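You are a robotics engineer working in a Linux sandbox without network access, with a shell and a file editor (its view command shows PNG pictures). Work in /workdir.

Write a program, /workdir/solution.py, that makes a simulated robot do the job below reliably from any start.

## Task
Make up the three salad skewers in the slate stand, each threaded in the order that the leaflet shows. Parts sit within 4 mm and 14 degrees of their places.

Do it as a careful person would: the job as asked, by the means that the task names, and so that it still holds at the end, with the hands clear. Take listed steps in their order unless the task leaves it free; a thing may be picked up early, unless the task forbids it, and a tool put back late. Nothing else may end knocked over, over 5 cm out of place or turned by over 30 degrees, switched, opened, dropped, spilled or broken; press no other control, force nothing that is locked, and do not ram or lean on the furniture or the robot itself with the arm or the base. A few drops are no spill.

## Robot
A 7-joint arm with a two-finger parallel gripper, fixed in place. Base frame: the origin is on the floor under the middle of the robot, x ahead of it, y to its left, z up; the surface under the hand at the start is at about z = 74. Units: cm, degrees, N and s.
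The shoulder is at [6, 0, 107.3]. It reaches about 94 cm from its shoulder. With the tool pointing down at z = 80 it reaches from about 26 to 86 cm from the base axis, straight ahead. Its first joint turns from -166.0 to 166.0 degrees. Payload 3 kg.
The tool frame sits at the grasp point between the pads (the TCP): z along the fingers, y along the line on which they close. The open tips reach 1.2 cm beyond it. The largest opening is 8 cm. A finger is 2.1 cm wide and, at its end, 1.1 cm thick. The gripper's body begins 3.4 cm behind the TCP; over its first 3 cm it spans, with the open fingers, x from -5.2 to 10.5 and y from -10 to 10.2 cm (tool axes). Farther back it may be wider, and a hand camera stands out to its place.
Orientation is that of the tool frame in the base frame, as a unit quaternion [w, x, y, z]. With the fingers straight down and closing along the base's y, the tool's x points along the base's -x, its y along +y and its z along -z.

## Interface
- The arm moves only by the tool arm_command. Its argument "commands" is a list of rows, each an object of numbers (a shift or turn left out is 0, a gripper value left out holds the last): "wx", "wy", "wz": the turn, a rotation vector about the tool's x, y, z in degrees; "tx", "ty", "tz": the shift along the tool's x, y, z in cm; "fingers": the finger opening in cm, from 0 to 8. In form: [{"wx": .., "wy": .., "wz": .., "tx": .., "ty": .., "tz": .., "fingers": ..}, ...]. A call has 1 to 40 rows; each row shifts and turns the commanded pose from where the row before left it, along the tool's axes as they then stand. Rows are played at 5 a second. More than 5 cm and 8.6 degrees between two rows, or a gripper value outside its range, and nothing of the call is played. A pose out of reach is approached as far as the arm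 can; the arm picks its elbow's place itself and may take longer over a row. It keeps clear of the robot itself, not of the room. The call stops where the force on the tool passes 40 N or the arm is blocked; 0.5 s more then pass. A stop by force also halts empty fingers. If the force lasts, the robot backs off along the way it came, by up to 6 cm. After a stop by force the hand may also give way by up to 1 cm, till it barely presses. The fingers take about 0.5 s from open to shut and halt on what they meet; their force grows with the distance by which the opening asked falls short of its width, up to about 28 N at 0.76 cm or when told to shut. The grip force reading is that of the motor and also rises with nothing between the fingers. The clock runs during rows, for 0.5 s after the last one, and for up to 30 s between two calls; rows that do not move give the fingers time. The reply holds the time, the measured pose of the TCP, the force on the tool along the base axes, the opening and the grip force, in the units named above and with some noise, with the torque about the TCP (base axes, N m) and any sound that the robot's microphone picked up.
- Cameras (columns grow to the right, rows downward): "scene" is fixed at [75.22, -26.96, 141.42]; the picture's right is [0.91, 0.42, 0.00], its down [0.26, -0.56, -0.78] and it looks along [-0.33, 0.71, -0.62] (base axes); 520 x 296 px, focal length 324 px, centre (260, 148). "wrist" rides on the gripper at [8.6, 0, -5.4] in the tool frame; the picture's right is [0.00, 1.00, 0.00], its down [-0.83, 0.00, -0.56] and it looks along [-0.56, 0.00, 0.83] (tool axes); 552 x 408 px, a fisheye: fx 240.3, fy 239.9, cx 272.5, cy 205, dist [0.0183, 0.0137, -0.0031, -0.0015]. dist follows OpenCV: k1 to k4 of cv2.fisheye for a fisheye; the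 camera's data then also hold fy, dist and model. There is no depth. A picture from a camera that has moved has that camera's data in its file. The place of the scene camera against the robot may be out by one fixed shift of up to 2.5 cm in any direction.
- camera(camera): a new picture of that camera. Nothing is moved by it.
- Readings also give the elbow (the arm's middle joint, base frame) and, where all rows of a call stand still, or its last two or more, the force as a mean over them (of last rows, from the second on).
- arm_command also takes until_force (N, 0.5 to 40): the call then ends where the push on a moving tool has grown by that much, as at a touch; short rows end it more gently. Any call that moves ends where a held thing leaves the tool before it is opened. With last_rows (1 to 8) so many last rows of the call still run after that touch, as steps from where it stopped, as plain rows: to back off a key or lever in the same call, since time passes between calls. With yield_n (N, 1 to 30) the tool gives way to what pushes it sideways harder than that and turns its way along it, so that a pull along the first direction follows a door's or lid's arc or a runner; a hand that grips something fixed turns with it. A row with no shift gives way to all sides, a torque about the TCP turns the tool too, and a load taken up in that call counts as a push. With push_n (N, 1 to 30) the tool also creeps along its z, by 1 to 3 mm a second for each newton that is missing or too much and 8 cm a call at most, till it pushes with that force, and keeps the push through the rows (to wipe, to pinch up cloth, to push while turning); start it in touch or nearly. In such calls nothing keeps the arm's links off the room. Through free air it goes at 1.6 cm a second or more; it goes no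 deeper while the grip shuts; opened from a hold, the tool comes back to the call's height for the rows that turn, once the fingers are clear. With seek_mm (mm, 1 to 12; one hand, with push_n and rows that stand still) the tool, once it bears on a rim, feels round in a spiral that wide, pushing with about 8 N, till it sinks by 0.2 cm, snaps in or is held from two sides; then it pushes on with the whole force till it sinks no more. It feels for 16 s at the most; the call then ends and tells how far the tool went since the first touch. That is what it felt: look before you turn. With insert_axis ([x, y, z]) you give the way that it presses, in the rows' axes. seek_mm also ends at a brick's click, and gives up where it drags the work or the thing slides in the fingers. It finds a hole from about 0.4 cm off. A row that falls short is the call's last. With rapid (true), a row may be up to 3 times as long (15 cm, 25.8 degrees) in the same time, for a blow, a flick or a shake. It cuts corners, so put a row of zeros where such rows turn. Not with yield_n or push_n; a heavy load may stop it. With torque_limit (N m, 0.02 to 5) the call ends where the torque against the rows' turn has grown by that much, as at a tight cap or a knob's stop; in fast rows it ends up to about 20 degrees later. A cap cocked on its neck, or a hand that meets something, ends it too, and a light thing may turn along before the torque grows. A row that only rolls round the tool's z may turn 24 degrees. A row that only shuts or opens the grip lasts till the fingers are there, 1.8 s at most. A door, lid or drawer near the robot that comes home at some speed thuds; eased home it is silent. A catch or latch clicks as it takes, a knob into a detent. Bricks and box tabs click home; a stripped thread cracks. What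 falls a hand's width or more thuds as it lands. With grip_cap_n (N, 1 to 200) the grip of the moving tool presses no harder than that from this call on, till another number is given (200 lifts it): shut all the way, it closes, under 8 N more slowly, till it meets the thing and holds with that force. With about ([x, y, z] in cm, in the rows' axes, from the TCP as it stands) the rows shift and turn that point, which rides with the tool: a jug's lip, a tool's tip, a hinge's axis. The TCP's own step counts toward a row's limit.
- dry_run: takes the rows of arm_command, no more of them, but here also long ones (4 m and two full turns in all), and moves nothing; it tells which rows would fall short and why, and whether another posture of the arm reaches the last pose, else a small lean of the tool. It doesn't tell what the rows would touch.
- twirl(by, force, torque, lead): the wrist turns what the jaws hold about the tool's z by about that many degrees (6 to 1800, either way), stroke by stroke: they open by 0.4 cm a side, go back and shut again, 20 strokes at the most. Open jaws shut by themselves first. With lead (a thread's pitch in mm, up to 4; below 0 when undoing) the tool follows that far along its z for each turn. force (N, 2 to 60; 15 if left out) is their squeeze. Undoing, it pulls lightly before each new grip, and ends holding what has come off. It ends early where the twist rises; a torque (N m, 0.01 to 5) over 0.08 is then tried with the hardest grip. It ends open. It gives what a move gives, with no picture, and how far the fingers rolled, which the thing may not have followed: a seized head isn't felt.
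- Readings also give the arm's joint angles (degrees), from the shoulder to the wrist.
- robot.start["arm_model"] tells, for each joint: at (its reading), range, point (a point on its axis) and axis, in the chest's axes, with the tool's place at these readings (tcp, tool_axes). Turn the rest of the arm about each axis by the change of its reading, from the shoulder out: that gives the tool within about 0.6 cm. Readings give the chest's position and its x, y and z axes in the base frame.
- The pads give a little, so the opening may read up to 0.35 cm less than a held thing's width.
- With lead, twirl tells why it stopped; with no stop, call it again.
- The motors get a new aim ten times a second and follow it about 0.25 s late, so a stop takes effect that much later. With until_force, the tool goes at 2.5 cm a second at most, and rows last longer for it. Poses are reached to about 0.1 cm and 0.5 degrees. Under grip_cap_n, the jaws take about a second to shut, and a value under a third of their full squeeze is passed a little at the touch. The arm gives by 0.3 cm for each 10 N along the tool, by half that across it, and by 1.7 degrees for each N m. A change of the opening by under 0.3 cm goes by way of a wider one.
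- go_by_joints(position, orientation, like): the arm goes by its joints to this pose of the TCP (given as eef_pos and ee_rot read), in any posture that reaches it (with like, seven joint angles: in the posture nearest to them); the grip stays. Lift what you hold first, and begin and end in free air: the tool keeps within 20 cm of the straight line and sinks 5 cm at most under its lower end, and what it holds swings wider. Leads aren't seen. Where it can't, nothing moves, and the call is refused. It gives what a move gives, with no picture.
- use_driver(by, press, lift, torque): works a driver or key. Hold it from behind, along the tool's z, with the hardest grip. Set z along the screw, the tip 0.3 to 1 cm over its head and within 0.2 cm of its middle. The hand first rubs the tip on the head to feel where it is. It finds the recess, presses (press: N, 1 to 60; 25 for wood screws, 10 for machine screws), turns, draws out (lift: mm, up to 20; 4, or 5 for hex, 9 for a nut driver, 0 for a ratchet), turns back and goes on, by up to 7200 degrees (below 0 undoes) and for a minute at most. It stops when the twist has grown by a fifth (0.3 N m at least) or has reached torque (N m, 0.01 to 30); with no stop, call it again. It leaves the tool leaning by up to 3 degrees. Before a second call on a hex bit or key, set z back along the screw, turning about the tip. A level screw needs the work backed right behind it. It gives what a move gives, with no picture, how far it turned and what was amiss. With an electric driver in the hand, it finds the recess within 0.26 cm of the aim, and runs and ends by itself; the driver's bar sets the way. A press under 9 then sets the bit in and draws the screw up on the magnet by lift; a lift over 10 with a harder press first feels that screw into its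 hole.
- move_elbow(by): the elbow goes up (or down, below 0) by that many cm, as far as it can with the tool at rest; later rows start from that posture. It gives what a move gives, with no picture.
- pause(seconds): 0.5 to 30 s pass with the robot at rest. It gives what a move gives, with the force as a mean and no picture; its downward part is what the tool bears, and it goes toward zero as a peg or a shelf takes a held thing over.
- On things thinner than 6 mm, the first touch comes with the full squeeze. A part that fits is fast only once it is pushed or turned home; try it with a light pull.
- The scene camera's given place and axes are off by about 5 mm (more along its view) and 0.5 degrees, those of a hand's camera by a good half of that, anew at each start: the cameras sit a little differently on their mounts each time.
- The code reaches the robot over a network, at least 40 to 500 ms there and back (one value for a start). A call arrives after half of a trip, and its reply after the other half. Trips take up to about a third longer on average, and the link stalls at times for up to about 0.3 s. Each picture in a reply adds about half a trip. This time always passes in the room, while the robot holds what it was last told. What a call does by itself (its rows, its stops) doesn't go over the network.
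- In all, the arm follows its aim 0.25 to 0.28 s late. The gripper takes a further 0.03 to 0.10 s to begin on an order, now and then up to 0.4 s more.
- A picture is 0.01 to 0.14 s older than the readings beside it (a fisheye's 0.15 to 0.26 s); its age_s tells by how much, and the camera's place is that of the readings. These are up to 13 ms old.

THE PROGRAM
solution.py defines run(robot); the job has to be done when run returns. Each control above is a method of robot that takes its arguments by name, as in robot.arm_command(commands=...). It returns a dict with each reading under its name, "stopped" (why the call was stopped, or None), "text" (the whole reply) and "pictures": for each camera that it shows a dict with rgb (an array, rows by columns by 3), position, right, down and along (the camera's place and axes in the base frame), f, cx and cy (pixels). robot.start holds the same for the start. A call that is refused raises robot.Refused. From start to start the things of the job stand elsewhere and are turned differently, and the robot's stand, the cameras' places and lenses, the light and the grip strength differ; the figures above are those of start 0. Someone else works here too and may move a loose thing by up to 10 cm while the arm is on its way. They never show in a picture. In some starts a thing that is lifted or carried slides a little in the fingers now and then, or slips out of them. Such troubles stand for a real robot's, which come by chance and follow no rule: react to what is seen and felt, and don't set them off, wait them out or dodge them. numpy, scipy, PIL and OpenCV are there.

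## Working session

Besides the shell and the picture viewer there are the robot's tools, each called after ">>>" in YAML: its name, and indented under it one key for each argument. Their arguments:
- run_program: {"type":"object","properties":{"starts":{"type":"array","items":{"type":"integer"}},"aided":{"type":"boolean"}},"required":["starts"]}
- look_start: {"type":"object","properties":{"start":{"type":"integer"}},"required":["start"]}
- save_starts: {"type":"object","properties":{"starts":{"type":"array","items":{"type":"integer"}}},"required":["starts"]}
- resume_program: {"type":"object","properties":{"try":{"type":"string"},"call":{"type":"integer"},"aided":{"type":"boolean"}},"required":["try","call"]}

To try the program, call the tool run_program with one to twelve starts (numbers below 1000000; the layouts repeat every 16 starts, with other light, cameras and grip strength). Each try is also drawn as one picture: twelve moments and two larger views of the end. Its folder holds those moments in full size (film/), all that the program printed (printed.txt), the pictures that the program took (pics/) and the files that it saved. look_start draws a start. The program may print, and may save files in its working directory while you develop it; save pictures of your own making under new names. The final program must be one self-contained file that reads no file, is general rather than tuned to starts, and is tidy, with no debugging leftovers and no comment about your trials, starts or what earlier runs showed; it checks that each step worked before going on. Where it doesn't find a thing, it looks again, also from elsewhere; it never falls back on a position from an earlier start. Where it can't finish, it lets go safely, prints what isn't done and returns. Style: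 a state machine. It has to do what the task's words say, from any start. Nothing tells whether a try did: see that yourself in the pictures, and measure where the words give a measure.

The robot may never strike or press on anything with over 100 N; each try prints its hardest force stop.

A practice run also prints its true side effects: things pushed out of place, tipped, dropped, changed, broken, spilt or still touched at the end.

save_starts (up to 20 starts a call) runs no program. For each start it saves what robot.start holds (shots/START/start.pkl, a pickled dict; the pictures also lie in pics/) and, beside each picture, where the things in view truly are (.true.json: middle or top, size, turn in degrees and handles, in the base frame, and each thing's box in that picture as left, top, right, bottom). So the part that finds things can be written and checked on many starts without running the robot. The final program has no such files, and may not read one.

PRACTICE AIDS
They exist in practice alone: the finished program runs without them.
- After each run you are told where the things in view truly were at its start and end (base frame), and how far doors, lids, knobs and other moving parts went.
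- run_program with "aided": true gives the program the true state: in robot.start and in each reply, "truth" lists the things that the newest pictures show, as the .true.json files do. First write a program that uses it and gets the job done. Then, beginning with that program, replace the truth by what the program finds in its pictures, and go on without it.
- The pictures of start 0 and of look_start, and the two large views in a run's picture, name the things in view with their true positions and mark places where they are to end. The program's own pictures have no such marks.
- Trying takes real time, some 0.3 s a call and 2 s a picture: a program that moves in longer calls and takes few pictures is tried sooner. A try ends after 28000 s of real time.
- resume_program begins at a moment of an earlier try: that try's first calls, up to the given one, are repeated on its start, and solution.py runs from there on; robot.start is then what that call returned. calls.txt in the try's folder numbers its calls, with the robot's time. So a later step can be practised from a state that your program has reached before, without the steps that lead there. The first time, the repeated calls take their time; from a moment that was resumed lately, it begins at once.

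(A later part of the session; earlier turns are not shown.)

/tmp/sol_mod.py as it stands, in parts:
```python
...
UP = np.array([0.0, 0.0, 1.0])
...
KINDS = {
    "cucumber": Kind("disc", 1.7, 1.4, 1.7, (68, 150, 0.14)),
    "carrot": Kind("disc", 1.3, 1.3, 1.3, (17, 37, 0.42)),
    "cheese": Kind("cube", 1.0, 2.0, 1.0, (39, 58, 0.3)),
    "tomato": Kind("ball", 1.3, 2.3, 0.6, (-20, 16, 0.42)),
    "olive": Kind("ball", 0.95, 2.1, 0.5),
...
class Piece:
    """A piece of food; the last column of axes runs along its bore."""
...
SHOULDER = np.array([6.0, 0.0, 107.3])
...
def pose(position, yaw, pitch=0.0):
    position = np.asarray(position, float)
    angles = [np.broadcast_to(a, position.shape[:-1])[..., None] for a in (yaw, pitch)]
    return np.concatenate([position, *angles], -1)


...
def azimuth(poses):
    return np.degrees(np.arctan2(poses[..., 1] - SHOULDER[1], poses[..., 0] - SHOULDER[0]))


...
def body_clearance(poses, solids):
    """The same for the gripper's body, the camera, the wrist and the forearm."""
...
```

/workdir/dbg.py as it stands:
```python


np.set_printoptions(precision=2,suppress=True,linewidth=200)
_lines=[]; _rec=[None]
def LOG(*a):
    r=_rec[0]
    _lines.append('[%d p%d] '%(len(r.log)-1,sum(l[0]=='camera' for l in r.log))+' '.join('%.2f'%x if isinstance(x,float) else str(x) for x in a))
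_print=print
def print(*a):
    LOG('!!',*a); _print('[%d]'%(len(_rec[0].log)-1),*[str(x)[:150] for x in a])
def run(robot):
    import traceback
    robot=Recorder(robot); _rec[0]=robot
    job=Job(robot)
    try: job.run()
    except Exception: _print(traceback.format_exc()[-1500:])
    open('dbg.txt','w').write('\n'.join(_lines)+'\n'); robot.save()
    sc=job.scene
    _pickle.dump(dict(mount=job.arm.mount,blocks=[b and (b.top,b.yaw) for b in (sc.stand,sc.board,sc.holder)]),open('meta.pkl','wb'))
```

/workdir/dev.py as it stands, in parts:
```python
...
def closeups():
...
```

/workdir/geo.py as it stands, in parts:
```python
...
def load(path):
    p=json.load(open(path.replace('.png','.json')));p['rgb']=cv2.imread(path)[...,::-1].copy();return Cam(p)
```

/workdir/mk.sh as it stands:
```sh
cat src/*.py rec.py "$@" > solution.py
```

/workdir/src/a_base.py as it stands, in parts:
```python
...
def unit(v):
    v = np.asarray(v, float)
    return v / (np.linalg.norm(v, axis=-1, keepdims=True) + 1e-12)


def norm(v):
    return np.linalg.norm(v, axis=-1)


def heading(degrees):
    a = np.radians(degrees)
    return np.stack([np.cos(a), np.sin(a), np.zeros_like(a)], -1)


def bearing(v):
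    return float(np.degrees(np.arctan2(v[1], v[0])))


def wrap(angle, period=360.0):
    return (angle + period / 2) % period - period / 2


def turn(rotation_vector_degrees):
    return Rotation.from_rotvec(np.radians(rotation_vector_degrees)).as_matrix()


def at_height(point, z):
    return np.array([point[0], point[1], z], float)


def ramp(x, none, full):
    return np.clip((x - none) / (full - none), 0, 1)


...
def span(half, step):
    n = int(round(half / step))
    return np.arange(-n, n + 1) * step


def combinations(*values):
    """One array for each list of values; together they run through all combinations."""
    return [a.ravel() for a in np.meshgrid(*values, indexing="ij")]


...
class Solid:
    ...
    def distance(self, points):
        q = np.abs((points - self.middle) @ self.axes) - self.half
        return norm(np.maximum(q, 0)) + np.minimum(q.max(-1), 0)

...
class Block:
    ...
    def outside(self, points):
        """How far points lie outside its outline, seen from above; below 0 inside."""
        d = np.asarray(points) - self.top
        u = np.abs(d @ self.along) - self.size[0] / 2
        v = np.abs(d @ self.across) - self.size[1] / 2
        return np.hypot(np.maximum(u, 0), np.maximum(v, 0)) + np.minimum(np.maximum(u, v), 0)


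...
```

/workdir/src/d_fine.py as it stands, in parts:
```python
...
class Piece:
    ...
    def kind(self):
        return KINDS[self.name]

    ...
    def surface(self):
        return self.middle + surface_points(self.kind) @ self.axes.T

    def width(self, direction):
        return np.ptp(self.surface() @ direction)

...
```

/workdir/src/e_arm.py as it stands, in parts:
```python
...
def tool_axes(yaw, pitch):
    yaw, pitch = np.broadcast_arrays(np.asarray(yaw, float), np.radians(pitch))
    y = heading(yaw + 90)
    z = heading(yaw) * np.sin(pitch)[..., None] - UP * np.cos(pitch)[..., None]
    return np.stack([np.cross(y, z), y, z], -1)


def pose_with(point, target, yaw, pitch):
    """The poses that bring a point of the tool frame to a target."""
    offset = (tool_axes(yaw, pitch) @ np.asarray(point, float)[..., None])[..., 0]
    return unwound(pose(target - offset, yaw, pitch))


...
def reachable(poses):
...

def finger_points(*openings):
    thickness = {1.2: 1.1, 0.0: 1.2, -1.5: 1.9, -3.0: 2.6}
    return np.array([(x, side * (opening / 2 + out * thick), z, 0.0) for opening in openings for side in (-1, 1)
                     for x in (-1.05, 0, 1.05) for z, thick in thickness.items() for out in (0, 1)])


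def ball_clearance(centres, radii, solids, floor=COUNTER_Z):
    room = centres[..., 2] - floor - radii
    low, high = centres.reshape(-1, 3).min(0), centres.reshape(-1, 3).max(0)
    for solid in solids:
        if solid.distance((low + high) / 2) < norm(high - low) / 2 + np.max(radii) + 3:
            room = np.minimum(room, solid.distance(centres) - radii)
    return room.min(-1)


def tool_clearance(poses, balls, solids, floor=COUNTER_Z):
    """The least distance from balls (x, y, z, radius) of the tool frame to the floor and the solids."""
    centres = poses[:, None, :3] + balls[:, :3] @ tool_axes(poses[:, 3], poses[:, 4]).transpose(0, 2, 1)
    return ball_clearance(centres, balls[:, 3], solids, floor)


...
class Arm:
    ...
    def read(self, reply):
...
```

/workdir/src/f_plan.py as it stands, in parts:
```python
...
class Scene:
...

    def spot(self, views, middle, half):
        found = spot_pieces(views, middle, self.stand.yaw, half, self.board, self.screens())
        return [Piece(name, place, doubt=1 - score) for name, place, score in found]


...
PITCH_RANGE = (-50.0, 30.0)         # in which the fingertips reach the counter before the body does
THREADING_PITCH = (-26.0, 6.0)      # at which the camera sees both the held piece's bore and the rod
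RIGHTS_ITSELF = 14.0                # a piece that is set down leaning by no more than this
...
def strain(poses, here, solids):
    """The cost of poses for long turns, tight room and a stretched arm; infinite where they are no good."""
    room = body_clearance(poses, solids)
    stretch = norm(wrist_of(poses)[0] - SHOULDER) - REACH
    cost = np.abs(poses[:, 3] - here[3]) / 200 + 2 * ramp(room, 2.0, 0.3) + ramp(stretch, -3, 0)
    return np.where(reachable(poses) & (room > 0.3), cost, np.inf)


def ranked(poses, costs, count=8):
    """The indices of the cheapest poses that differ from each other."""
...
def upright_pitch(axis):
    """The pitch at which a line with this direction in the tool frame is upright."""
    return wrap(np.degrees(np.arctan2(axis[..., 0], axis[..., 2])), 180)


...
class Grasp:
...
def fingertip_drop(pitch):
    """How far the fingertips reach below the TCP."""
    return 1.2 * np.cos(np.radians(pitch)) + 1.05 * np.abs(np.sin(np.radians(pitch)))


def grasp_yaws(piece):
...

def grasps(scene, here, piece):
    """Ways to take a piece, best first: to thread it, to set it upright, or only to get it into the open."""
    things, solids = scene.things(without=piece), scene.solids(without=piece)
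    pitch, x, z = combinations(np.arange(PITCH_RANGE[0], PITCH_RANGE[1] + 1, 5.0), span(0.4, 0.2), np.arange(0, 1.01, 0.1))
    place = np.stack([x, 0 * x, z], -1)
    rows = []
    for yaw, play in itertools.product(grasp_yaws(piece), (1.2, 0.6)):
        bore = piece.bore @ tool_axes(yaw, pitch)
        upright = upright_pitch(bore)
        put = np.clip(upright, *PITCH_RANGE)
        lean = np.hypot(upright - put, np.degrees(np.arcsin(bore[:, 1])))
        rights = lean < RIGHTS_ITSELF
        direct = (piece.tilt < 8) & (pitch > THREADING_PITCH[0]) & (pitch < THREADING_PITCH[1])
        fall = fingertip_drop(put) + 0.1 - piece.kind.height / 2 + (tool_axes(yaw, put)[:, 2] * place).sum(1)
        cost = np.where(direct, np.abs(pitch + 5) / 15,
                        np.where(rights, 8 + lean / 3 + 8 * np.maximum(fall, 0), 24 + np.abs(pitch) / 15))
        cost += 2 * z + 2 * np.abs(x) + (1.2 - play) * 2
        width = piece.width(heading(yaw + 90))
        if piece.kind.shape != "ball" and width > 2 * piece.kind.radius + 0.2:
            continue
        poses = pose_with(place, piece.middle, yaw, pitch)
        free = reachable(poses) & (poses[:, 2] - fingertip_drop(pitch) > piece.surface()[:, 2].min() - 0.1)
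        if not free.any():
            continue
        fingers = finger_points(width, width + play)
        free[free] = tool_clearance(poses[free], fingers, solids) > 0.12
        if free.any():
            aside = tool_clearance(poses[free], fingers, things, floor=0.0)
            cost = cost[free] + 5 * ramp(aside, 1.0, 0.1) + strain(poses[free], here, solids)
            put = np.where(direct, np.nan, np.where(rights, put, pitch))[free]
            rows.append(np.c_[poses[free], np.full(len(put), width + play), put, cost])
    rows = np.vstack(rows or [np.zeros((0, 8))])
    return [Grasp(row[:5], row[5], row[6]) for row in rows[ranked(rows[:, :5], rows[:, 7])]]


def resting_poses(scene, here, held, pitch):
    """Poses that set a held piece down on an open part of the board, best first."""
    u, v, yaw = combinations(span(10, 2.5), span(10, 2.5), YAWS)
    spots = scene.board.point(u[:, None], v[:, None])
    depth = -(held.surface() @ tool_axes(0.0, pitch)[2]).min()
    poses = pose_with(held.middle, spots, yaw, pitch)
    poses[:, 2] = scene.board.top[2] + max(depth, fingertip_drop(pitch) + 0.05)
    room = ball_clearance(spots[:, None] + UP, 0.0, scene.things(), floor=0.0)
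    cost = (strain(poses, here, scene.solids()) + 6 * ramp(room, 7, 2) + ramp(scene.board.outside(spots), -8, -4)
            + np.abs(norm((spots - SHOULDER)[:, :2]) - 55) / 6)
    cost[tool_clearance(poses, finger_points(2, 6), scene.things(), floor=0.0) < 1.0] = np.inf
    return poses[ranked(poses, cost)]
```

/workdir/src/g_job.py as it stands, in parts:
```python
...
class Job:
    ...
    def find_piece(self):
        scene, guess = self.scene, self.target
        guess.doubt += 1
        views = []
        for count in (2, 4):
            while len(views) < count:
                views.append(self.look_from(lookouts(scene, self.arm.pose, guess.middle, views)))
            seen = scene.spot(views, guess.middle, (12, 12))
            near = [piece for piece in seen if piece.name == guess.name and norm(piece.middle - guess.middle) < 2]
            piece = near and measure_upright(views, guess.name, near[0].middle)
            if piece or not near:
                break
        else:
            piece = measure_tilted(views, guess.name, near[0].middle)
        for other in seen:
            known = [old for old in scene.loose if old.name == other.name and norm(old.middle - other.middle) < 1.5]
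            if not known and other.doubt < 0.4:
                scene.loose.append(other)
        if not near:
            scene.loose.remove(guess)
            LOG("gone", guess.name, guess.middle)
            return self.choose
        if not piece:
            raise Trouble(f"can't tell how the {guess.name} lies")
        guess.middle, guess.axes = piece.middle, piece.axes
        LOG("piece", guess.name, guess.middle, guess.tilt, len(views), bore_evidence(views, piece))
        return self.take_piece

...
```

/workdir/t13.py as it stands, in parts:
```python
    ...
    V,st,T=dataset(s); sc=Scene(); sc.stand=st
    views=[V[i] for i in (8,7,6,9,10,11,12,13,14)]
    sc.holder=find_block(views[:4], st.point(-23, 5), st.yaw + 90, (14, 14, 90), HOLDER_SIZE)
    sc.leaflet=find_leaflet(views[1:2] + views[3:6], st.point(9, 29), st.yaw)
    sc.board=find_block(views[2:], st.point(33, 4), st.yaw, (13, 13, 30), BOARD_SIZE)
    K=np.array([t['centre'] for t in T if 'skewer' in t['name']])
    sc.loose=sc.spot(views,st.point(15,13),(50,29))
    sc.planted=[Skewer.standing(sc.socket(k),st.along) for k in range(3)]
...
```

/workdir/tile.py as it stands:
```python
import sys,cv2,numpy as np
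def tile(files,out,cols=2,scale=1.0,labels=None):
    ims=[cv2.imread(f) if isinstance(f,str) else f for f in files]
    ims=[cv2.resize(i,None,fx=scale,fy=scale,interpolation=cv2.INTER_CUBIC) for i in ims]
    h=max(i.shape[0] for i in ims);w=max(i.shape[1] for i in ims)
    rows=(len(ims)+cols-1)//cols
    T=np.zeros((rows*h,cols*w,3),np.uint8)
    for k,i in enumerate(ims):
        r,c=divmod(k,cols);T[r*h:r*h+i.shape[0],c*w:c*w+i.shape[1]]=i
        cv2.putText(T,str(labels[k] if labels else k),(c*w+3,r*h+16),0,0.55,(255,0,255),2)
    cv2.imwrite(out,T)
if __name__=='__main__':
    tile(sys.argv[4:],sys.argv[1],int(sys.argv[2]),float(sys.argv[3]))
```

```bash
cd /workdir && kill -- -$(cat /tmp/bash_jobs.1000/147295499c81/pid); python3 - <<'EOF'
p='src/e_arm.py'; s=open(p).read()
a=s.index("def finger_points"); b=s.index("def ball_clearance")
s=s[:a]+'''def finger_points(*openings):
    """Points on the fingers, as balls without a radius; each opening may be an array."""
    thickness = {1.2: 1.1, 0.0: 1.2, -1.5: 1.9, -3.0: 2.6}
    shut = np.array([(x, side * out * thick, z, 0.0) for side in (-1, 1) for x in (-1.05, 0, 1.05)
                     for z, thick in thickness.items() for out in (0.001, 1)])
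    apart = np.sign(shut) * [0, 0.5, 0, 0]
    return np.concatenate([shut + apart * np.asarray(opening)[..., None, None] for opening in openings], -2)


'''+s[b:]
s=s.replace("balls[:, :3] @ tool_axes","balls[..., :3] @ tool_axes").replace("balls[:, 3], solids, floor","balls[..., 3], solids, floor")
open(p,'w').write(s)
p='src/d_fine.py'; s=open(p).read()
s=s.replace("return np.ptp(self.surface() @ direction)","return np.ptp(direction @ self.surface().T, axis=-1)")
open(p,'w').write(s)
p='src/f_plan.py'; s=open(p).read()
a=s.index("def grasps("); b=s.index("def resting_poses")
s=s[:a]+'''def grasps(scene, here, piece):
    """Ways to take a piece, best first: to thread it, to set it upright, or only to get it into the open."""
    yaw, play, pitch, x, z = combinations(grasp_yaws(piece), (1.2, 0.6), np.arange(PITCH_RANGE[0], PITCH_RANGE[1] + 1, 5),
                                          span(0.4, 0.2), np.arange(0, 1.01, 0.1))
    place = np.stack([x, 0 * x, z], -1)
    poses = pose_with(place, piece.middle, yaw, pitch)
    width = piece.width(heading(yaw + 90))
    bore = piece.bore @ tool_axes(yaw, pitch)
    put = np.clip(upright_pitch(bore), *PITCH_RANGE)
    lean = np.degrees(np.arccos(np.minimum(np.abs((tool_axes(yaw, put)[:, 2] * bore).sum(1)), 1)))
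    fall = fingertip_drop(put) + 0.1 - piece.kind.height / 2 + (tool_axes(yaw, put)[:, 2] * place).sum(1)
    direct = (piece.tilt < 8) & (pitch > THREADING_PITCH[0]) & (pitch < THREADING_PITCH[1])
    rights = lean < RIGHTS_ITSELF
    put = np.select([direct, rights], [np.nan, put], pitch)
    cost = np.select([direct, rights], [np.abs(pitch + 5) / 15, 8 + lean / 3 + 8 * np.maximum(fall, 0)], 24 + np.abs(pitch) / 15)
    cost += 2 * (z + np.abs(x) - play) + np.abs(poses[:, 3] - here[3]) / 200
    usable = (reachable(poses) & (width < 2 * piece.kind.radius + 0.25)
              & (poses[:, 2] - fingertip_drop(pitch) > piece.surface()[:, 2].min() - 0.1))

    things, solids = scene.things(without=piece), scene.solids(without=piece)
    totals = np.full(len(cost), np.inf)
    order = np.flatnonzero(usable)[cost[usable].argsort()]
    for first in range(0, len(order), 300):
        part = order[first:first + 300]
        if cost[part[0]] > totals.min() + 1:
            break
        fingers = finger_points(width[part], width[part] + play[part])
        free = tool_clearance(poses[part], fingers, solids) > 0.12
        if free.any():
            part, aside = part[free], tool_clearance(poses[part[free]], fingers[free], things, floor=0.0)
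            totals[part] = cost[part] + 5 * ramp(aside, 1.0, 0.1) + strain(poses[part], here, solids)
    return [Grasp(poses[i], width[i] + play[i], put[i]) for i in ranked(poses, totals)]


'''+s[b:]
open(p,'w').write(s)
p='t13.py'; s=open(p).read()
s=s.replace("    views=[V","    if os.path.exists(f'/tmp/scene{s}.pkl'): sc=pickle.load(open(f'/tmp/scene{s}.pkl','rb')); views=None\n    else:\n      views=[V")
for k in ("sc.holder=","sc.leaflet=","sc.board=","sc.loose="): s=s.replace("    "+k,"    if views: "+k)
open(p,'w').write(s)
EOF
timeout 500 python3 -u t13.py
```

```text
0 holder [ 0.16 -0.14] 16 r [61.43 65.79 70.16]
   cheese t90 [78.86 36.32 75.87 74.   30.  ] c[-0.  1.] put-50 [[ 64.21  23.55  77.   -45.   -50.  ]] L8
   cheese t0 [ 42.05  54.23  75.58  12.   -15.  ] c[-0.   0.6] putnan  L8
   carrot t90 [39.3 28.4 75.4 48.   0. ] c[0.  0.2] put0 [[61.89 32.93 76.7  45.    0.  ]] L8 8.7s
1 holder [ 0.18 -0.11] 15 r [75.57 79.56 83.51]
   carrot t0 [33.36 75.16 75.48 60.    5.  ] c[-0.2  0.9] putnan  L8
   NONE cheese [64.  51.3 75. ] 1.2074182697257333e-06
   cheese t0 [ 28.66  38.47  75.68  81.   -15.  ] c[-0.4  0.6] putnan  L8 6.8s
2 holder [0.01 0.1 ] 15 r [71.89 73.03 74.52]
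   carrot t38 [ 38.26  23.44  76.1   36.   -35.  ] c[-0.4  0.7] put3 [[47.26 36.35 76.53 30.    3.  ]] L8 7.9s
3 holder [-0.02 -0.28] 15 r [76.81 79.83 83.  ]
   cheese t90 [69.95 33.97 75.83 98.   -5.  ] c[-0.4  0.8] put-5 [[ 44.21  39.62  77.03 105.    -5.  ]] L8
   NONE carrot [66.1 62.4 74.6] 0.0 7.3s
4 holder [ 0.09 -0.17] 20 r [71.75 76.02 80.32]
   carrot t0 [67.74 46.14 75.5  45.    5.  ] c[0.  0.9] putnan  L8
   NONE cheese [32.5 20.9 75. ] 0.0
   cheese t0 [ 48.73  53.    75.87  86.   -30.  ] c[0. 1.] put-30 [[ 44.37  40.51  77.07  90.   -30.  ]] L8
   tomato t90 [23.9 28.4 75.4 50.   0. ] c[0.  0.2] put0 [[44.37 40.01 76.7  45.    0.  ]] L8 10.6s
5 holder [-0.1  -0.09] 15 r [71.64 73.8  76.07]
   carrot t0 [ 62.92  56.82  75.57 225.   -15.  ] c[-0.  1.] putnan  L8
   olive t90 [42.8 16.8 75.4 42.   0. ] c[0.  0.5] put0 [[44.08 40.07 76.65 45.    0.  ]] L8 8.7s
6 holder [ 0.01 -0.01] 16 r [71.77 76.02 80.2 ]
    6.5s
7 holder [ 0.07 -0.01] 15 r [70.84 74.34 77.87]
   cheese t0 [ 54.94  32.22  75.58 -29.   -15.  ] c[-0.   0.6] putnan  L8
   tomato t0 [ 31.28  -5.55  75.64  15.   -15.  ] c[-0.2  0.3] putnan  L8 7.0s
8 holder [ 0.15 -0.03] 16 r [59.15 62.28 65.47]
   cucumber t0 [78.54 33.77 75.5  30.    5.  ] c[0.  0.8] putnan  L8
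   tomato t42 [ 38.27  38.4   75.4  132.     0.  ] c[-0.4  0.1] put0 [[ 44.04  29.69  76.6  135.     0.  ]] L8
   olive t90 [ 65.83  11.73  75.7  -47.   -50.  ] c[-0.2  1. ] put30 [[ 43.11  30.14  77.09 -15.    30.  ]] L8 11.3s
9 holder [-0.08 -0.18] 15 r [73.37 76.92 80.56]
   carrot t0 [ 69.58  50.87  75.57 210.   -15.  ] c[0. 1.] putnan  L8
   cheese t0 [ 45.24  50.82  75.5  215.     5.  ] c[0.  0.5] putnan  L8
   cheese t90 [80.98 30.32 75.56 22.   10.  ] c[0.4 0.5] put10 [[49.79 34.6  76.76 15.   10.  ]] L8 8.2s
10 holder [ 0.09 -0.09] 16 r [69.31 73.74 78.16]
   cucumber t0 [ 36.42  61.    75.57  60.   -15.  ] c[-0.   0.9] putnan  L8
   NONE olive [52.3 54.2 74.9] 89.99999999999999 9.4s
11 holder [ 0.01 -0.13] 15 r [69.55 74.   78.47]
   olive t0 [ 77.97  43.81  75.82 210.   -25.  ] c[-0.   0.9] putnan  L8
   tomato t67 [ 68.49  20.33  75.7  185.    20.  ] c[-0.2  0.6] put-47 [[ 43.9   40.2   76.91 150.   -47.  ]] L8 9.6s
12 holder [-0.18  0.01] 15 r [70.93 74.98 79.08]
   cheese t0 [27.19 40.77 75.46 75.    5.  ] c[-0.4  0.5] putnan  L8 6.8s
13 holder [0.11 0.01] 15 r [70.78 74.92 79.09]
   cheese t0 [69.96 43.28 75.5  21.    5.  ] c[-0.   0.5] putnan  L8 7.3s
14 holder [-0.13 -0.02] 15 r [70.74 74.23 77.83]
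   tomato t42 [ 68.83 -18.11  75.66 -40.   -25.  ] c[-0.   0.4] put17 [[ 61.85   4.7   76.73 -45.    17.  ]] L8
   carrot t90 [49.2  18.67 75.5  96.    5.  ] c[-0.   0.3] put5 [[61.93  4.59 76.8  90.    5.  ]] L8 9.7s
15 holder [0.03 0.08] 15 r [70.06 71.02 72.15]
   tomato t67 [ 55.09  13.68  75.97 -58.    15.  ] c[-0.   0.8] put-50 [[ 44.6   40.62  76.88  45.   -50.  ]] L8
   cheese t90 [19.74 25.73 75.5  36.   -5.  ] c[0.  0.5] put-5 [[40.67 40.2  76.7  30.   -5.  ]] L8
   NONE tomato [58.8 40.9 75.1] 0.0 10.8s
```

```bash
cd /workdir && cat > t14.py <<'EOF'
from dev import *
def load(s):
    sc=pickle.load(open(f'/tmp/scene{s}.pkl','rb')); return sc
for s,c in ((1,(64,51.3)),(3,(66.1,62.4)),(4,(32.5,20.9)),(10,(52.3,54.2)),(15,(58.8,40.9)),(5,(42.8,16.8)),(8,(38.3,38.4)),(0,(39.3,28.4)),(4,(23.9,28.4))):
    sc=load(s); p=min(sc.loose,key=lambda q:norm(q.middle[:2]-c))
    print(s,p.name,p.middle,'tilt',round(p.tilt),'bore',round(bearing(p.bore)),'r',norm((p.middle-SHOULDER)[:2]).round(1),'board',sc.board.outside(p.middle).round(2),'stand',sc.stand.outside(p.middle).round(1),'leaf',sc.leaflet.distance(p.middle).round(1))
    print('    ',[(q.name,round(q.doubt,2),float(norm((q.middle-p.middle)[:2]).round(1))) for q in sc.loose if q is not p and norm(q.middle-p.middle)<8])
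sc=load(6); sc.loose=[]
here=pose([40,40,95],45,0)
for name in ('cheese','carrot','olive','tomato','cucumber'):
  for b in range(0,180,30):
    k=KINDS[name]; p=Piece(name,at_height(sc.board.top,75.2+k.radius),turn((b+90)*UP)@turn([90,0,0]))
    G=grasps(sc,here,p); g=G[0]; c=(p.middle-g.pose[:3])@tool_axes(*g.pose[3:])
    print(name,round(wrap(bearing(p.bore)-azimuth(p.middle),180)),g.pose,c,round(g.put_pitch))
EOF
python3 t14.py
```

```text
1 cheese [64.  51.3 75. ] tilt 0 bore 0 r 77.4 board 1.95 stand 31.7 leaf 18.1
     [('cheese', np.float64(0.02), 7.0), ('carrot', np.float64(0.02), 5.1)]
3 carrot [66.1 62.4 74.6] tilt 0 bore 0 r 86.6 board 11.57 stand 31.1 leaf 5.3
     []
4 cheese [32.5 20.9 75. ] tilt 0 bore 0 r 33.7 board 2.05 stand 27.1 leaf 42.1
     []
10 olive [52.3 54.2 74.9] tilt 90 bore -57 r 71.3 board 1.54 stand 13.0 leaf 6.7
     [('tomato', np.float64(0.01), 7.4), ('tomato', np.float64(0.02), 6.4)]
15 tomato [58.8 40.9 75.1] tilt 0 bore 0 r 66.8 board 5.99 stand 33.1 leaf 23.8
     [('tomato', np.float64(0.18), 1.3)]
5 olive [42.8 16.8 74.9] tilt 90 bore 42 r 40.5 board 2.49 stand 32.2 leaf 44.1
     [('cheese', np.float64(0.2), 5.4)]
8 tomato [38.  38.7 75.3] tilt 42 bore 72 r 50.2 board 2.86 stand 2.1 leaf 26.5
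     []
0 carrot [39.3 28.4 75.2] tilt 90 bore -132 r 43.8 board 1.8 stand 13.1 leaf 40.6
     [('olive', np.float64(0.19), 5.5)]
4 tomato [23.9 28.4 75.2] tilt 90 bore 50 r 33.6 board 2.84 stand 17.0 leaf 40.0
     []
cheese -48 [ 39.77  36.9   76.93   0.   -50.  ] [-0.2 -0.   0.9] 30
cheese -18 [ 39.69  37.18  76.93  30.   -50.  ] [-0.2 -0.   0.9] 30
cheese 12 [ 39.49  37.39  76.93  60.   -50.  ] [-0.2  0.   0.9] 30
cheese 42 [ 39.21  37.46  76.93  90.   -50.  ] [-0.2 -0.   0.9] 30
cheese 72 [ 39.46  36.47  77.07 120.    30.  ] [-0.  0.  1.] -50
cheese -78 [ 39.69  36.62  76.93 -30.   -50.  ] [-0.2  0.   0.9] 30
carrot -48 [ 40.1   36.9   76.99  -0.   -50.  ] [ 0.2 -0.   1. ] 30
carrot -18 [ 39.98  37.35  76.99  30.   -50.  ] [0.2 0.  1. ] 30
carrot 12 [ 39.66  37.68  76.99  60.   -50.  ] [ 0.2 -0.   1. ] 30
carrot 42 [ 39.21  37.8   76.99  90.   -50.  ] [ 0.2 -0.   1. ] 30
carrot 72 [ 39.63  36.17  77.17 120.    30.  ] [-0.4 -0.   1. ] -50
carrot -78 [ 39.98  36.46  76.99 -30.   -50.  ] [ 0.2 -0.   1. ] 30
olive -48 [ 39.85  36.9   76.95  -0.   -50.  ] [-0.2 -0.   1. ] 30
olive -18 [ 39.76  37.22  76.95  30.   -50.  ] [-0.2 -0.   1. ] 30
olive 12 [ 39.53  37.46  76.95  60.   -50.  ] [-0.2  0.   1. ] 30
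olive 42 [ 39.21  37.54  76.95  90.   -50.  ] [-0.2 -0.   1. ] 30
olive 72 [ 39.46  36.47  77.02 120.    30.  ] [-0.  0.  1.] -50
olive -78 [ 39.76  36.58  76.95 -30.   -50.  ] [-0.2  0.   1. ] 30
tomato -48 [ 39.74  36.9   76.95  -0.   -50.  ] [ 0.  -0.   0.7] 30
tomato -18 [ 39.67  37.17  76.95  30.   -50.  ] [0.  0.  0.7] 30
tomato 12 [ 39.48  37.37  76.95  60.   -50.  ] [-0.  -0.   0.7] 30
tomato 42 [ 39.21  37.44  76.95  90.   -50.  ] [ 0.  -0.   0.7] 30
tomato 72 [ 39.41  36.56  77.19 120.    30.  ] [-0.   0.   0.8] -50
tomato -78 [ 39.67  36.64  76.95 -30.   -50.  ] [ 0.  -0.   0.7] 30
cucumber -48 [ 40.1   36.9   77.39  -0.   -50.  ] [ 0.2 -0.   1. ] 30
cucumber -18 [ 39.98  37.35  77.39  30.   -50.  ] [0.2 0.  1. ] 30
cucumber 12 [ 39.66  37.68  77.39  60.   -50.  ] [ 0.2 -0.   1. ] 30
cucumber 42 [ 39.21  37.8   77.39  90.   -50.  ] [ 0.2 -0.   1. ] 30
cucumber 72 [ 39.63  36.17  77.57 120.    30.  ] [-0.4 -0.   1. ] -50
cucumber -78 [ 39.98  36.46  77.39 -30.   -50.  ] [ 0.2 -0.   1. ] 30
```

```bash
cd /workdir && cat > t15.py <<'EOF'
from dev import *
sc=pickle.load(open(f'/tmp/scene10.pkl','rb')); p=min(sc.loose,key=lambda q:norm(q.middle[:2]-(52.3,54.2)))
print(sc.board, sc.leaflet)
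yaw,pitch,x,z=combinations(np.arange(0,360,5.),np.arange(-50,31,10.),span(.6,.3),np.array([.4,.7,1.]))
P=pose_with(np.stack([x,0*x,z],-1),p.middle,yaw,pitch); w=p.width(heading(yaw+90))
F=finger_points(w,w+.6); sol=sc.solids(p)
f=tool_clearance(P,F,sol); ok=reachable(P)&(f>0.0); b=body_clearance(P[ok],sol)
for i in np.argsort(-b)[:12]: print(P[ok][i],x[ok][i],z[ok][i],f[ok][i].round(2),b[i].round(2))
C=[c for c in closeups() if c['dir'].endswith('start10') and norm(c['c']-p.middle)<2 or c['dir'].endswith('start15') and norm(c['c'][:2]-(58.8,40.9))<3 or c['dir'].endswith('start3') and norm(c['c'][:2]-(66.1,62.4))<3]
tile([f for c in C for f in c['files']],'v/o.png',2,0.9)
EOF
python3 t15.py
```

```text
Block(top=array([55.04, 34.44, 75.2 ]), yaw=np.float64(-47.35484359333183), size=(29.7, 29.7, 1.2)) Solid(middle=array([61.05, 84.3 , 81.49]), axes=array([[ 0.58,  0.71,  0.41],
       [-0.81,  0.5 ,  0.29],
       [ 0.  , -0.5 ,  0.87]]), half=array([21., 12., 15.]))
[ 51.52  54.65  75.63 -30.    20.  ] -0.6 1.0 0.11 0.76
[ 51.52  54.65  75.63 150.   -20.  ] 0.6 1.0 0.11 0.76
[ 51.64  54.58  75.78 -30.    10.  ] -0.6 1.0 0.12 0.74
[ 51.64  54.58  75.78 150.   -10.  ] 0.6 1.0 0.12 0.74
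[ 51.56  54.72  75.63 145.   -20.  ] 0.6 1.0 0.15 0.66
[ 51.56  54.72  75.63 -35.    20.  ] -0.6 1.0 0.15 0.66
[ 51.79  54.56  75.74 -35.    20.  ] -0.3 1.0 0.03 0.63
[ 51.79  54.56  75.74 145.   -20.  ] 0.3 1.0 0.03 0.63
[ 51.68  54.56  75.49 -30.    10.  ] -0.6 0.7 0.07 0.57
[ 51.68  54.56  75.49 150.   -10.  ] 0.6 0.7 0.07 0.57
[ 52.48  54.07  76.04 145.   -20.  ] -0.6 1.0 0.08 0.54
[ 52.48  54.07  76.04 -35.    20.  ] 0.6 1.0 0.08 0.54
```

View /workdir/v/o.png

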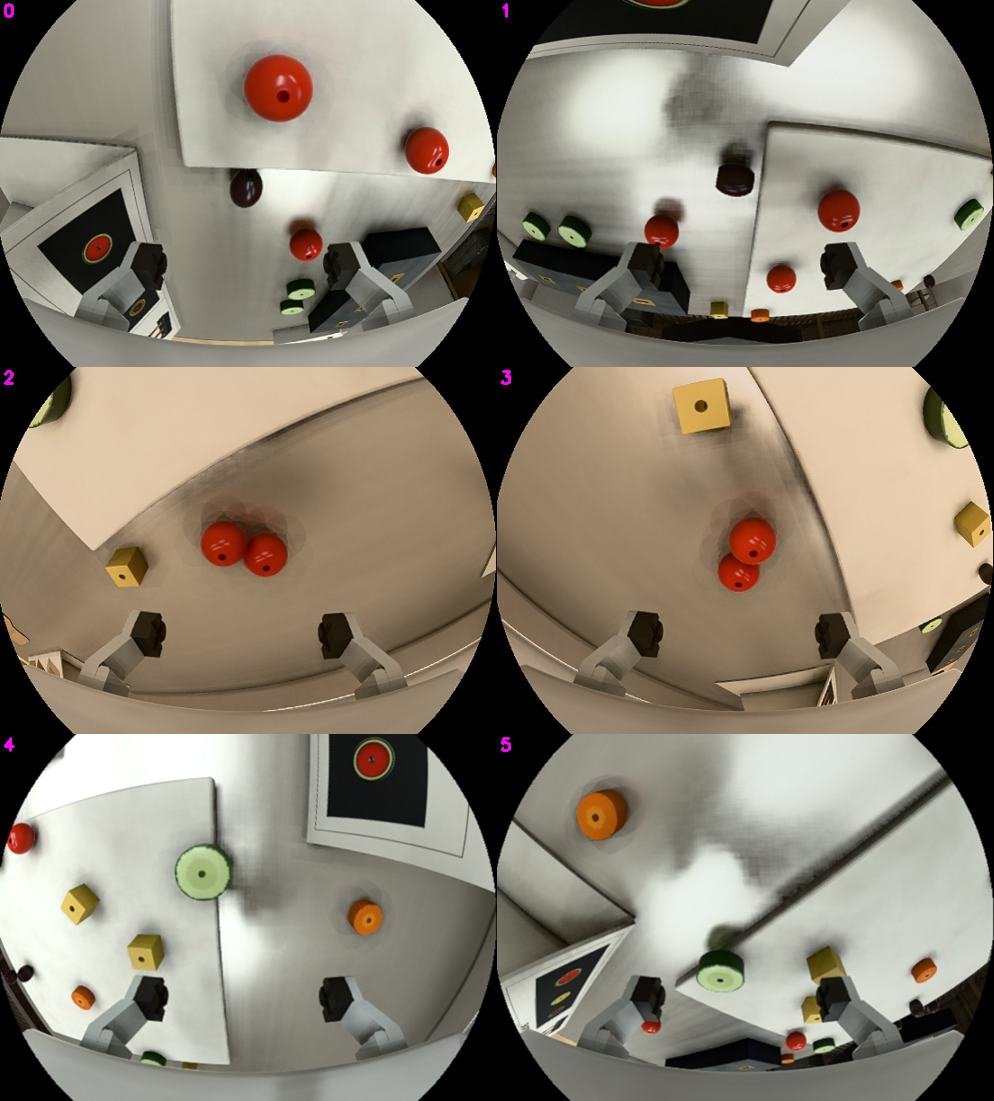

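```bash
cd /workdir && python3 - <<'EOF'
p='src/f_plan.py'; s=open(p).read()
s=s.replace('''    yaw, play, pitch, x, z = combinations(grasp_yaws(piece), (1.2, 0.6), np.arange(PITCH_RANGE[0], PITCH_RANGE[1] + 1, 5),
                                          span(0.4, 0.2), np.arange(0, 1.01, 0.1))''','''    kind = piece.kind
    has_flanks = kind.shape == "cube" or (kind.shape == "disc" and piece.tilt < 8)
    deepest = 0.65 + kind.height / 2 if has_flanks else 1.0
    yaw, play, pitch, x, z = combinations(grasp_yaws(piece), (1.2, 0.6), np.arange(PITCH_RANGE[0], PITCH_RANGE[1] + 1, 5),
                                          span(0.6, 0.2), np.arange(0, deepest + 0.01, 0.1))''')
s=s.replace("0.1 - piece.kind.height / 2 + (tool","0.1 - kind.height / 2 + (tool").replace("width < 2 * piece.kind.radius + 0.25","width < 2 * kind.radius + 0.25")
s=s.replace("cost += 2 * (z + np.abs(x) - play) +","cost += 2 * (z + np.abs(x) - play) + 6 * np.maximum(z - 1, 0) + 6 * np.maximum(np.abs(x) - 0.4, 0)\n    cost +=")
s=s.replace('''    def spot(self''','''    def make_room(self, piece):
        """Correct the rough places of neighbours that seem to overlap a measured piece."""
        for other in self.loose:
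            apart, least = at_height(other.middle - piece.middle, 0), other.kind.radius + piece.kind.radius
            if other is not piece and norm(apart) < least:
                other.middle = other.middle + unit(apart) * (least - norm(apart))

    def spot(self''')
open(p,'w').write(s)
p='src/g_job.py'; s=open(p).read()
s=s.replace("        guess.middle, guess.axes = piece.middle, piece.axes\n","        guess.middle, guess.axes = piece.middle, piece.axes\n        scene.make_room(guess)\n")
open(p,'w').write(s)
p='t13.py'; s=open(p).read()
s=s.replace("        G=grasps","        sc.make_room(p); G=grasps")
open(p,'w').write(s)
EOF
timeout 500 python3 -u t13.py 1 3 4 10 15; sh mk.sh dbg.py
```

```text
1 holder [ 0.18 -0.11] 15 r [75.57 79.56 83.51]
   carrot t0 [33.36 75.16 75.48 60.    5.  ] c[-0.2  0.9] putnan  L8
   cheese t0 [ 28.66  38.47  75.68  81.   -15.  ] c[-0.4  0.6] putnan  L8 9.5s
3 holder [-0.02 -0.28] 15 r [76.81 79.83 83.  ]
   cheese t90 [69.95 33.97 75.83 98.   -5.  ] c[-0.4  0.8] put-5 [[ 44.21  39.62  77.03 105.    -5.  ]] L8
   NONE carrot [66.1 62.4 74.6] 0.0 7.9s
4 holder [ 0.09 -0.17] 20 r [71.75 76.02 80.32]
   carrot t0 [67.74 46.14 75.5  45.    5.  ] c[0.  0.9] putnan  L8
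   cheese t0 [ 48.74  53.13  76.15  86.   -20.  ] c[0.2 1.3] putnan  L8
   tomato t90 [23.9 28.4 75.4 50.   0. ] c[0.  0.2] put0 [[44.37 40.01 76.7  45.    0.  ]] L8 10.6s
10 holder [ 0.09 -0.09] 16 r [69.31 73.74 78.16]
   cucumber t0 [ 36.42  61.    75.57  60.   -15.  ] c[-0.   0.9] putnan  L8
   NONE olive [52.3 54.2 74.9] 89.99999999999999 11.0s
15 holder [0.03 0.08] 15 r [70.06 71.02 72.15]
   tomato t67 [ 55.09  13.68  75.97 -58.    15.  ] c[-0.   0.8] put-50 [[ 44.6   40.62  76.88  45.   -50.  ]] L8
   cheese t90 [19.74 25.73 75.5  36.   -5.  ] c[0.  0.5] put-5 [[40.67 40.2  76.7  30.   -5.  ]] L8 10.5s
```

>>> run_program:
  starts: [0]
  aided: true

```text
start 0: the program ran to its end; ended at 1218 s after 778 calls; force stops 0; side effects: none; picture: runs/013_start0/film.png
truly, at the start (base frame, cm): steel skewer middle [12.4, 61.1, 82.5], turned 69.0 degrees; steel skewer middle [14.0, 65.3, 82.5], turned 69.0 degrees; steel skewer middle [15.6, 69.5, 82.5], turned 69.0 degrees; cucumber chunk middle [55.6, 50.1, 75.9], turned -80.0 degrees; cheese cube middle [79.0, 36.8, 75.0], turned 164.0 degrees; cherry tomato middle [54.7, 39.3, 76.3], turned -171.0 degrees; carrot chunk middle [50.8, 14.7, 74.6], turned -68.0 degrees; black olive middle [49.4, 41.1, 76.2], turned -125.0 degrees; carrot chunk middle [63.3, 12.8, 74.6], turned -3.0 degrees; cherry tomato middle [45.6, 34.4, 76.3], turned -79.0 degrees; cucumber chunk middle [72.0, 48.1, 74.7], turned 110.0 degrees; black olive middle [42.9, 24.3, 75.0], turned 156.0 degrees; cheese cube middle [41.9, 54.2, 75.0], turned 12.0 degrees; cheese cube middle [55.9, 18.4, 76.2], turned -35.0 degrees; black olive middle [55.9, 27.8, 76.2], turned 175.0 degrees; carrot chunk middle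 [39.3, 28.4, 75.2], turned -42.0 degrees
truly, at the end (base frame, cm): cucumber chunk middle [26.2, 58.6, 79.7], turned -170.0 degrees; cheese cube middle [31.7, 52.9, 87.1], turned 44.0 degrees; cherry tomato middle [26.2, 58.7, 83.5], turned -81.0 degrees; black olive middle [31.7, 53.0, 85.0], turned 146.0 degrees; carrot chunk middle [31.7, 53.0, 79.6], turned -108.0 degrees; cherry tomato middle [37.4, 47.4, 86.9], turned -169.0 degrees; cucumber chunk middle [31.7, 53.0, 83.3], turned -56.0 degrees; black olive middle [26.1, 58.7, 87.0], turned 170.0 degrees; cheese cube middle [26.1, 58.7, 81.4], turned -136.0 degrees; cheese cube middle [37.4, 47.3, 80.0], turned -135.0 degrees; carrot chunk middle [26.2, 58.6, 85.3], turned 157.0 degrees; cucumber chunk middle [37.5, 47.4, 85.1], turned -10.0 degrees; slate stand middle [31.8, 53.0, 75.7], turned -45.0 degrees; white garnish board middle [58.3, 32.9, 74.6], turned -45.0 degrees; white skewer holder middle [14.0, 65.3, 75.7], turned 69.0 degrees; skewer leaflet middle [59.0, 77.3, 87.3], turned -39.0 degrees
[67] plant_skewer: the socket isn't where it was
[70] plant_skewer: the socket isn't where it was
[73] plant_skewer: the socket isn't where it was
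[76] plant_skewer: the socket isn't where it was
[79] plant_skewer: the socket isn't where it was
[82] plant_skewer: the socket isn't where it was
[110] plant_skewer: the socket isn't where it was
[113] plant_skewer: the socket isn't where it was
[278] take_piece: the fingers met something beside the cheese
[593] find_piece: can't tell how the olive lies
[642] find_piece: can't tell how the olive lies
[778] stacks [['cucumber', 'cheese', 'tomato', 'carrot', 'olive'], ['carrot', 'tomato', 'cucumber', 'olive', 'cheese'], ['cheese', 'olive', 'carrot', 'cucumber', '
```

```bash
cd /workdir && cat runs/013_start0/dbg.txt | cut -c1-170
```

```text
[67 p19] !! plant_skewer: the socket isn't where it was
[70 p20] !! plant_skewer: the socket isn't where it was
[73 p21] !! plant_skewer: the socket isn't where it was
[76 p22] !! plant_skewer: the socket isn't where it was
[79 p23] !! plant_skewer: the socket isn't where it was
[82 p24] !! plant_skewer: the socket isn't where it was
[88 p25] plant 0.00 2.24
[110 p30] !! plant_skewer: the socket isn't where it was
[113 p31] !! plant_skewer: the socket isn't where it was
[119 p32] plant 0.00 -0.08
[127 p32] plant 0.15 2.22
[159 p37] plant 0.00 -0.15
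[168 p37] plant 0.15 2.19
[182 p41] piece cucumber [55.67 49.99 75.78] 0.00 2 2.00
[184 p41] grasp [ 55.61  50.04  76.68 135.    -5.  ] 4.59 nan
[195 p44] rod [-0.01 -0.   12.68] held [-0.05 -0.    0.96] [-0.29 -0.11  0.06] [ 0.36 -0.16 -0.12]
[199 p44] thread 0.00 0.22 [-0.8 -0.5  0.6]
[208 p44] thread 0.20 2.54 [-0.4 -1.3 -0.8]
[211 p45] check 0.98
[217 p47] piece carrot [63.42 12.71 74.52] 0.00 2 2.00
[219 p47] grasp [ 63.7   12.55  75.45 150.    -5.  ] 3.80 nan
[229 p50] rod [-0.04  0.07 12.67] held [-0.38 -0.    0.86] [-0.45 -0.09  0.2 ] [ 0.14  1.43 -0.52]
[232 p50] thread 0.00 0.35 [-0.5  0.2  0.1]
[235 p50] thread 0.20 2.48 [-0.5  0.1 -0.8]
[238 p51] check 1.00
[244 p53] piece cheese [55.94 18.3  76.09] 0.00 2 2.00
[246 p53] grasp [ 55.89  18.33  76.69 144.38  -5.  ] 3.20 nan
[257 p56] rod [ 0.05  0.1  12.67] held [-0.1   0.    0.65] [-0.24 -0.11 -0.01] [ 0.26 -2.51 -0.28]
[259 p56] thread 0.00 3.14 [-1.1 -0.2  0.6]
[262 p57] check 1.00
[274 p61] piece cheese [79.12 36.74 74.87] 89.13 4 0.69
[276 p61] grasp [78.95 36.16 75.91 73.97 30.  ] 3.21 -50.00
[278 p62] !! take_piece: the fingers met something beside the cheese
[285 p64] piece cheese [41.95 54.06 74.84] 0.00 2 2.00
[287 p64] grasp [ 42.53  54.19  75.34 192.62   0.  ] 3.20 nan
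[297 p67] rod [-0.01 -0.01 12.68] held [-0.54  0.    0.51] [-0.32 -0.12 -0.  ] [0.07 0.22 1.07]
[300 p67] thread 0.00 0.09 [-0.2  0.   0. ]
[309 p67] thread 0.20 3.38 [-0.3 -0.3 -0.3]
[312 p68] check 1.00
[318 p70] piece tomato [53.48 56.12 75.06] 0.00 2 2.00
[320 p70] grasp [ 53.46  56.14  75.46 135.    -5.  ] 3.80 nan
[332 p73] rod [-0.06  0.03 12.68] held [ 0.07 -0.    0.48] [-0.16 -0.1   0.02] [0.94 0.47 0.43]
[336 p73] thread 0.00 3.59 [-0.2 -0.7 -0.7]
[339 p74] check 0.99
[345 p76] piece olive [56.01 27.72 76.18] 0.00 2 2.00
[347 p76] grasp [ 55.98  27.75  76.68 135.    -5.  ] 3.09 nan
[359 p79] rod [ 0.03  0.07 12.68] held [0.  0.  0.5] [-0.03 -0.11 -0.02] [ 0.3   0.09 -0.09]
[364 p79] thread 0.00 0.04 [-0.3  0.2 -0.1]
[367 p79] thread 0.20 0.03 [-0.2  1.  -0.4]
[370 p79] thread -0.20 3.37 [1.  0.4 0.4]
[373 p80] check 1.00
[379 p82] piece tomato [54.82 39.25 76.26] 0.00 2 2.00
[381 p82] grasp [ 54.85  39.22  76.66 -45.    -5.  ] 3.80 nan
[391 p85] rod [ 0.01  0.   12.68] held [0.03 0.   0.44] [ 0.12 -0.11  0.01] [0.93 1.74 0.29]
[397 p85] thread 0.00 3.42 [ 0.3 -0.9 -0.5]
[400 p86] check 0.99
[406 p88] piece cucumber [72.09 48.   74.55] 0.00 2 2.00
[408 p88] grasp [ 71.94  47.91  75.53 210.   -10.  ] 4.57 nan
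[419 p91] rod [-0.04  0.05 12.68] held [-0.11 -0.    1.13] [-0.24 -0.12  0.03] [0.16 0.83 0.05]
[422 p91] thread 0.00 0.20 [ 0.4 -0.1  0.6]
[425 p91] thread 0.20 2.69 [ 0.1  0.1 -0.2]
[428 p92] check 1.00
[434 p94] piece carrot [50.86 14.62 74.54] 0.00 2 2.00
[436 p94] grasp [ 50.78  14.62  75.44 180.    -5.  ] 3.78 nan
[447 p97] rod [ 0.03  0.08 12.68] held [0.06 0.   0.97] [-0.43 -0.14  0.37] [0.77 1.6  0.1 ]
[450 p97] thread 0.00 2.37 [-0.1  0.4  0.3]
[453 p98] check 0.99
[465 p102] piece carrot [39.38 28.31 75.1 ] 88.36 4 1.85
[467 p102] grasp [39.38 28.31 75.4  47.49  0.  ] 3.79 0.00
[474 p103] put [54.8  25.73 76.88 45.    0.  ]
[489 p107] piece carrot [54.92 25.62 76.26] 87.89 4 1.61
[491 p107] grasp [ 55.47  26.16  76.91  44.34 -50.  ] 3.79 30.00
[497 p108] put [54.62 25.42 76.81 60.   30.  ]
[506 p110] piece carrot [54.71 25.66 75.68] 0.00 2 2.00
[508 p110] grasp [ 54.63  25.7   76.68 150.    -5.  ] 3.80 nan
[522 p113] rod [ 0.04  0.   12.68] held [0.   0.   0.94] [-0.28 -0.15  0.02] [-0.07 -0.95 -0.2 ]
[525 p113] thread 0.00 2.46 [ 0.1 -0.1  0.3]
[528 p114] check 0.99
[534 p116] piece olive [49.52 40.98 76.17] 0.00 2 2.00
[536 p116] grasp [ 49.49  41.01  76.67 135.    -5.  ] 3.09 nan
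[546 p119] rod [-0.04  0.01 12.68] held [-0.11  0.    0.45] [ 0.04 -0.13 -0.1 ] [ 0.56 -0.09  0.07]
[549 p119] thread 0.00 3.53 [-0.7 -0.1 -0.3]
[552 p120] check 1.00
[558 p122] piece cucumber [63.37 46.78 75.83] 0.00 2 2.00
[560 p122] grasp [ 63.42  46.73  76.62 -45.    -5.  ] 4.57 nan
[572 p125] rod [ 0.    0.02 12.68] held [-0.07 -0.    0.76] [-0.09 -0.14  0.18] [0.04 0.31 0.05]
[575 p125] thread 0.00 0.19 [ 0.1 -0.6  0.6]
[578 p125] thread 0.20 2.51 [-0.2  0.2 -0.4]
[581 p126] check 1.00
[593 p130] !! find_piece: can't tell how the olive lies
[600 p132] gone olive [28.75 63.19 75.  ]
[606 p134] gone olive [19.03 66.21 75.  ]
[618 p138] gone olive [40.2  42.13 75.  ]
[624 p140] gone olive [42.69 49.2  75.  ]
[630 p142] gone olive [20.1  68.69 75.  ]
[642 p146] !! find_piece: can't tell how the olive lies
[676 p157] piece olive [42.93 24.24 74.99] 0.00 2 2.00
[678 p157] grasp [42.96 24.27 75.49 30.   -5.  ] 3.10 nan
[688 p160] rod [ 0.01 -0.02 12.68] held [-0.02 -0.    0.54] [ 0.1  -0.13 -0.02] [0.64 0.7  0.09]
[695 p160] thread 0.00 3.32 [-0.3 -0.1  0.3]
[698 p161] check 1.00
[710 p165] piece cheese [79.12 36.74 74.87] 89.85 4 0.29
[712 p165] grasp [78.95 36.16 75.91 74.35 30.  ] 3.22 -50.00
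[718 p166] put [ 55.27  26.72  77.13  60.   -50.  ]
[727 p168] piece cheese [55.13 26.15 76.07] 0.00 2 2.00
[729 p168] grasp [ 55.09  26.18  76.66 148.24  -5.  ] 3.20 nan
[742 p171] rod [-0.05 -0.02 12.68] held [ 0.02 -0.    0.5 ] [-0.39 -0.13  0.05] [ 0.23 -0.39  0.24]
[747 p171] thread 0.00 0.32 [-0.1 -0.1 -0.1]
[750 p171] thread 0.20 3.17 [ 0.   0.3 -0.6]
[753 p172] check 1.00
[759 p174] piece tomato [45.61 34.35 76.24] 0.00 2 2.00
[761 p174] grasp [ 45.59  34.38  76.64 135.    -5.  ] 3.80 nan
[772 p177] rod [-0.    0.02 12.68] held [-0.12  0.    0.49] [-0.06 -0.13 -0.06] [ 0.87 -0.32  0.39]
[774 p177] thread 0.00 3.43 [ 0.8  0.1 -0.3]
[777 p178] check 0.98
[778 p178] !! stacks [['cucumber', 'cheese', 'tomato', 'carrot', 'olive'], ['carrot', 'tomato', 'cucumber', 'olive', 'cheese'], ['cheese', 'olive', 'carrot', 'cucumber', 
```

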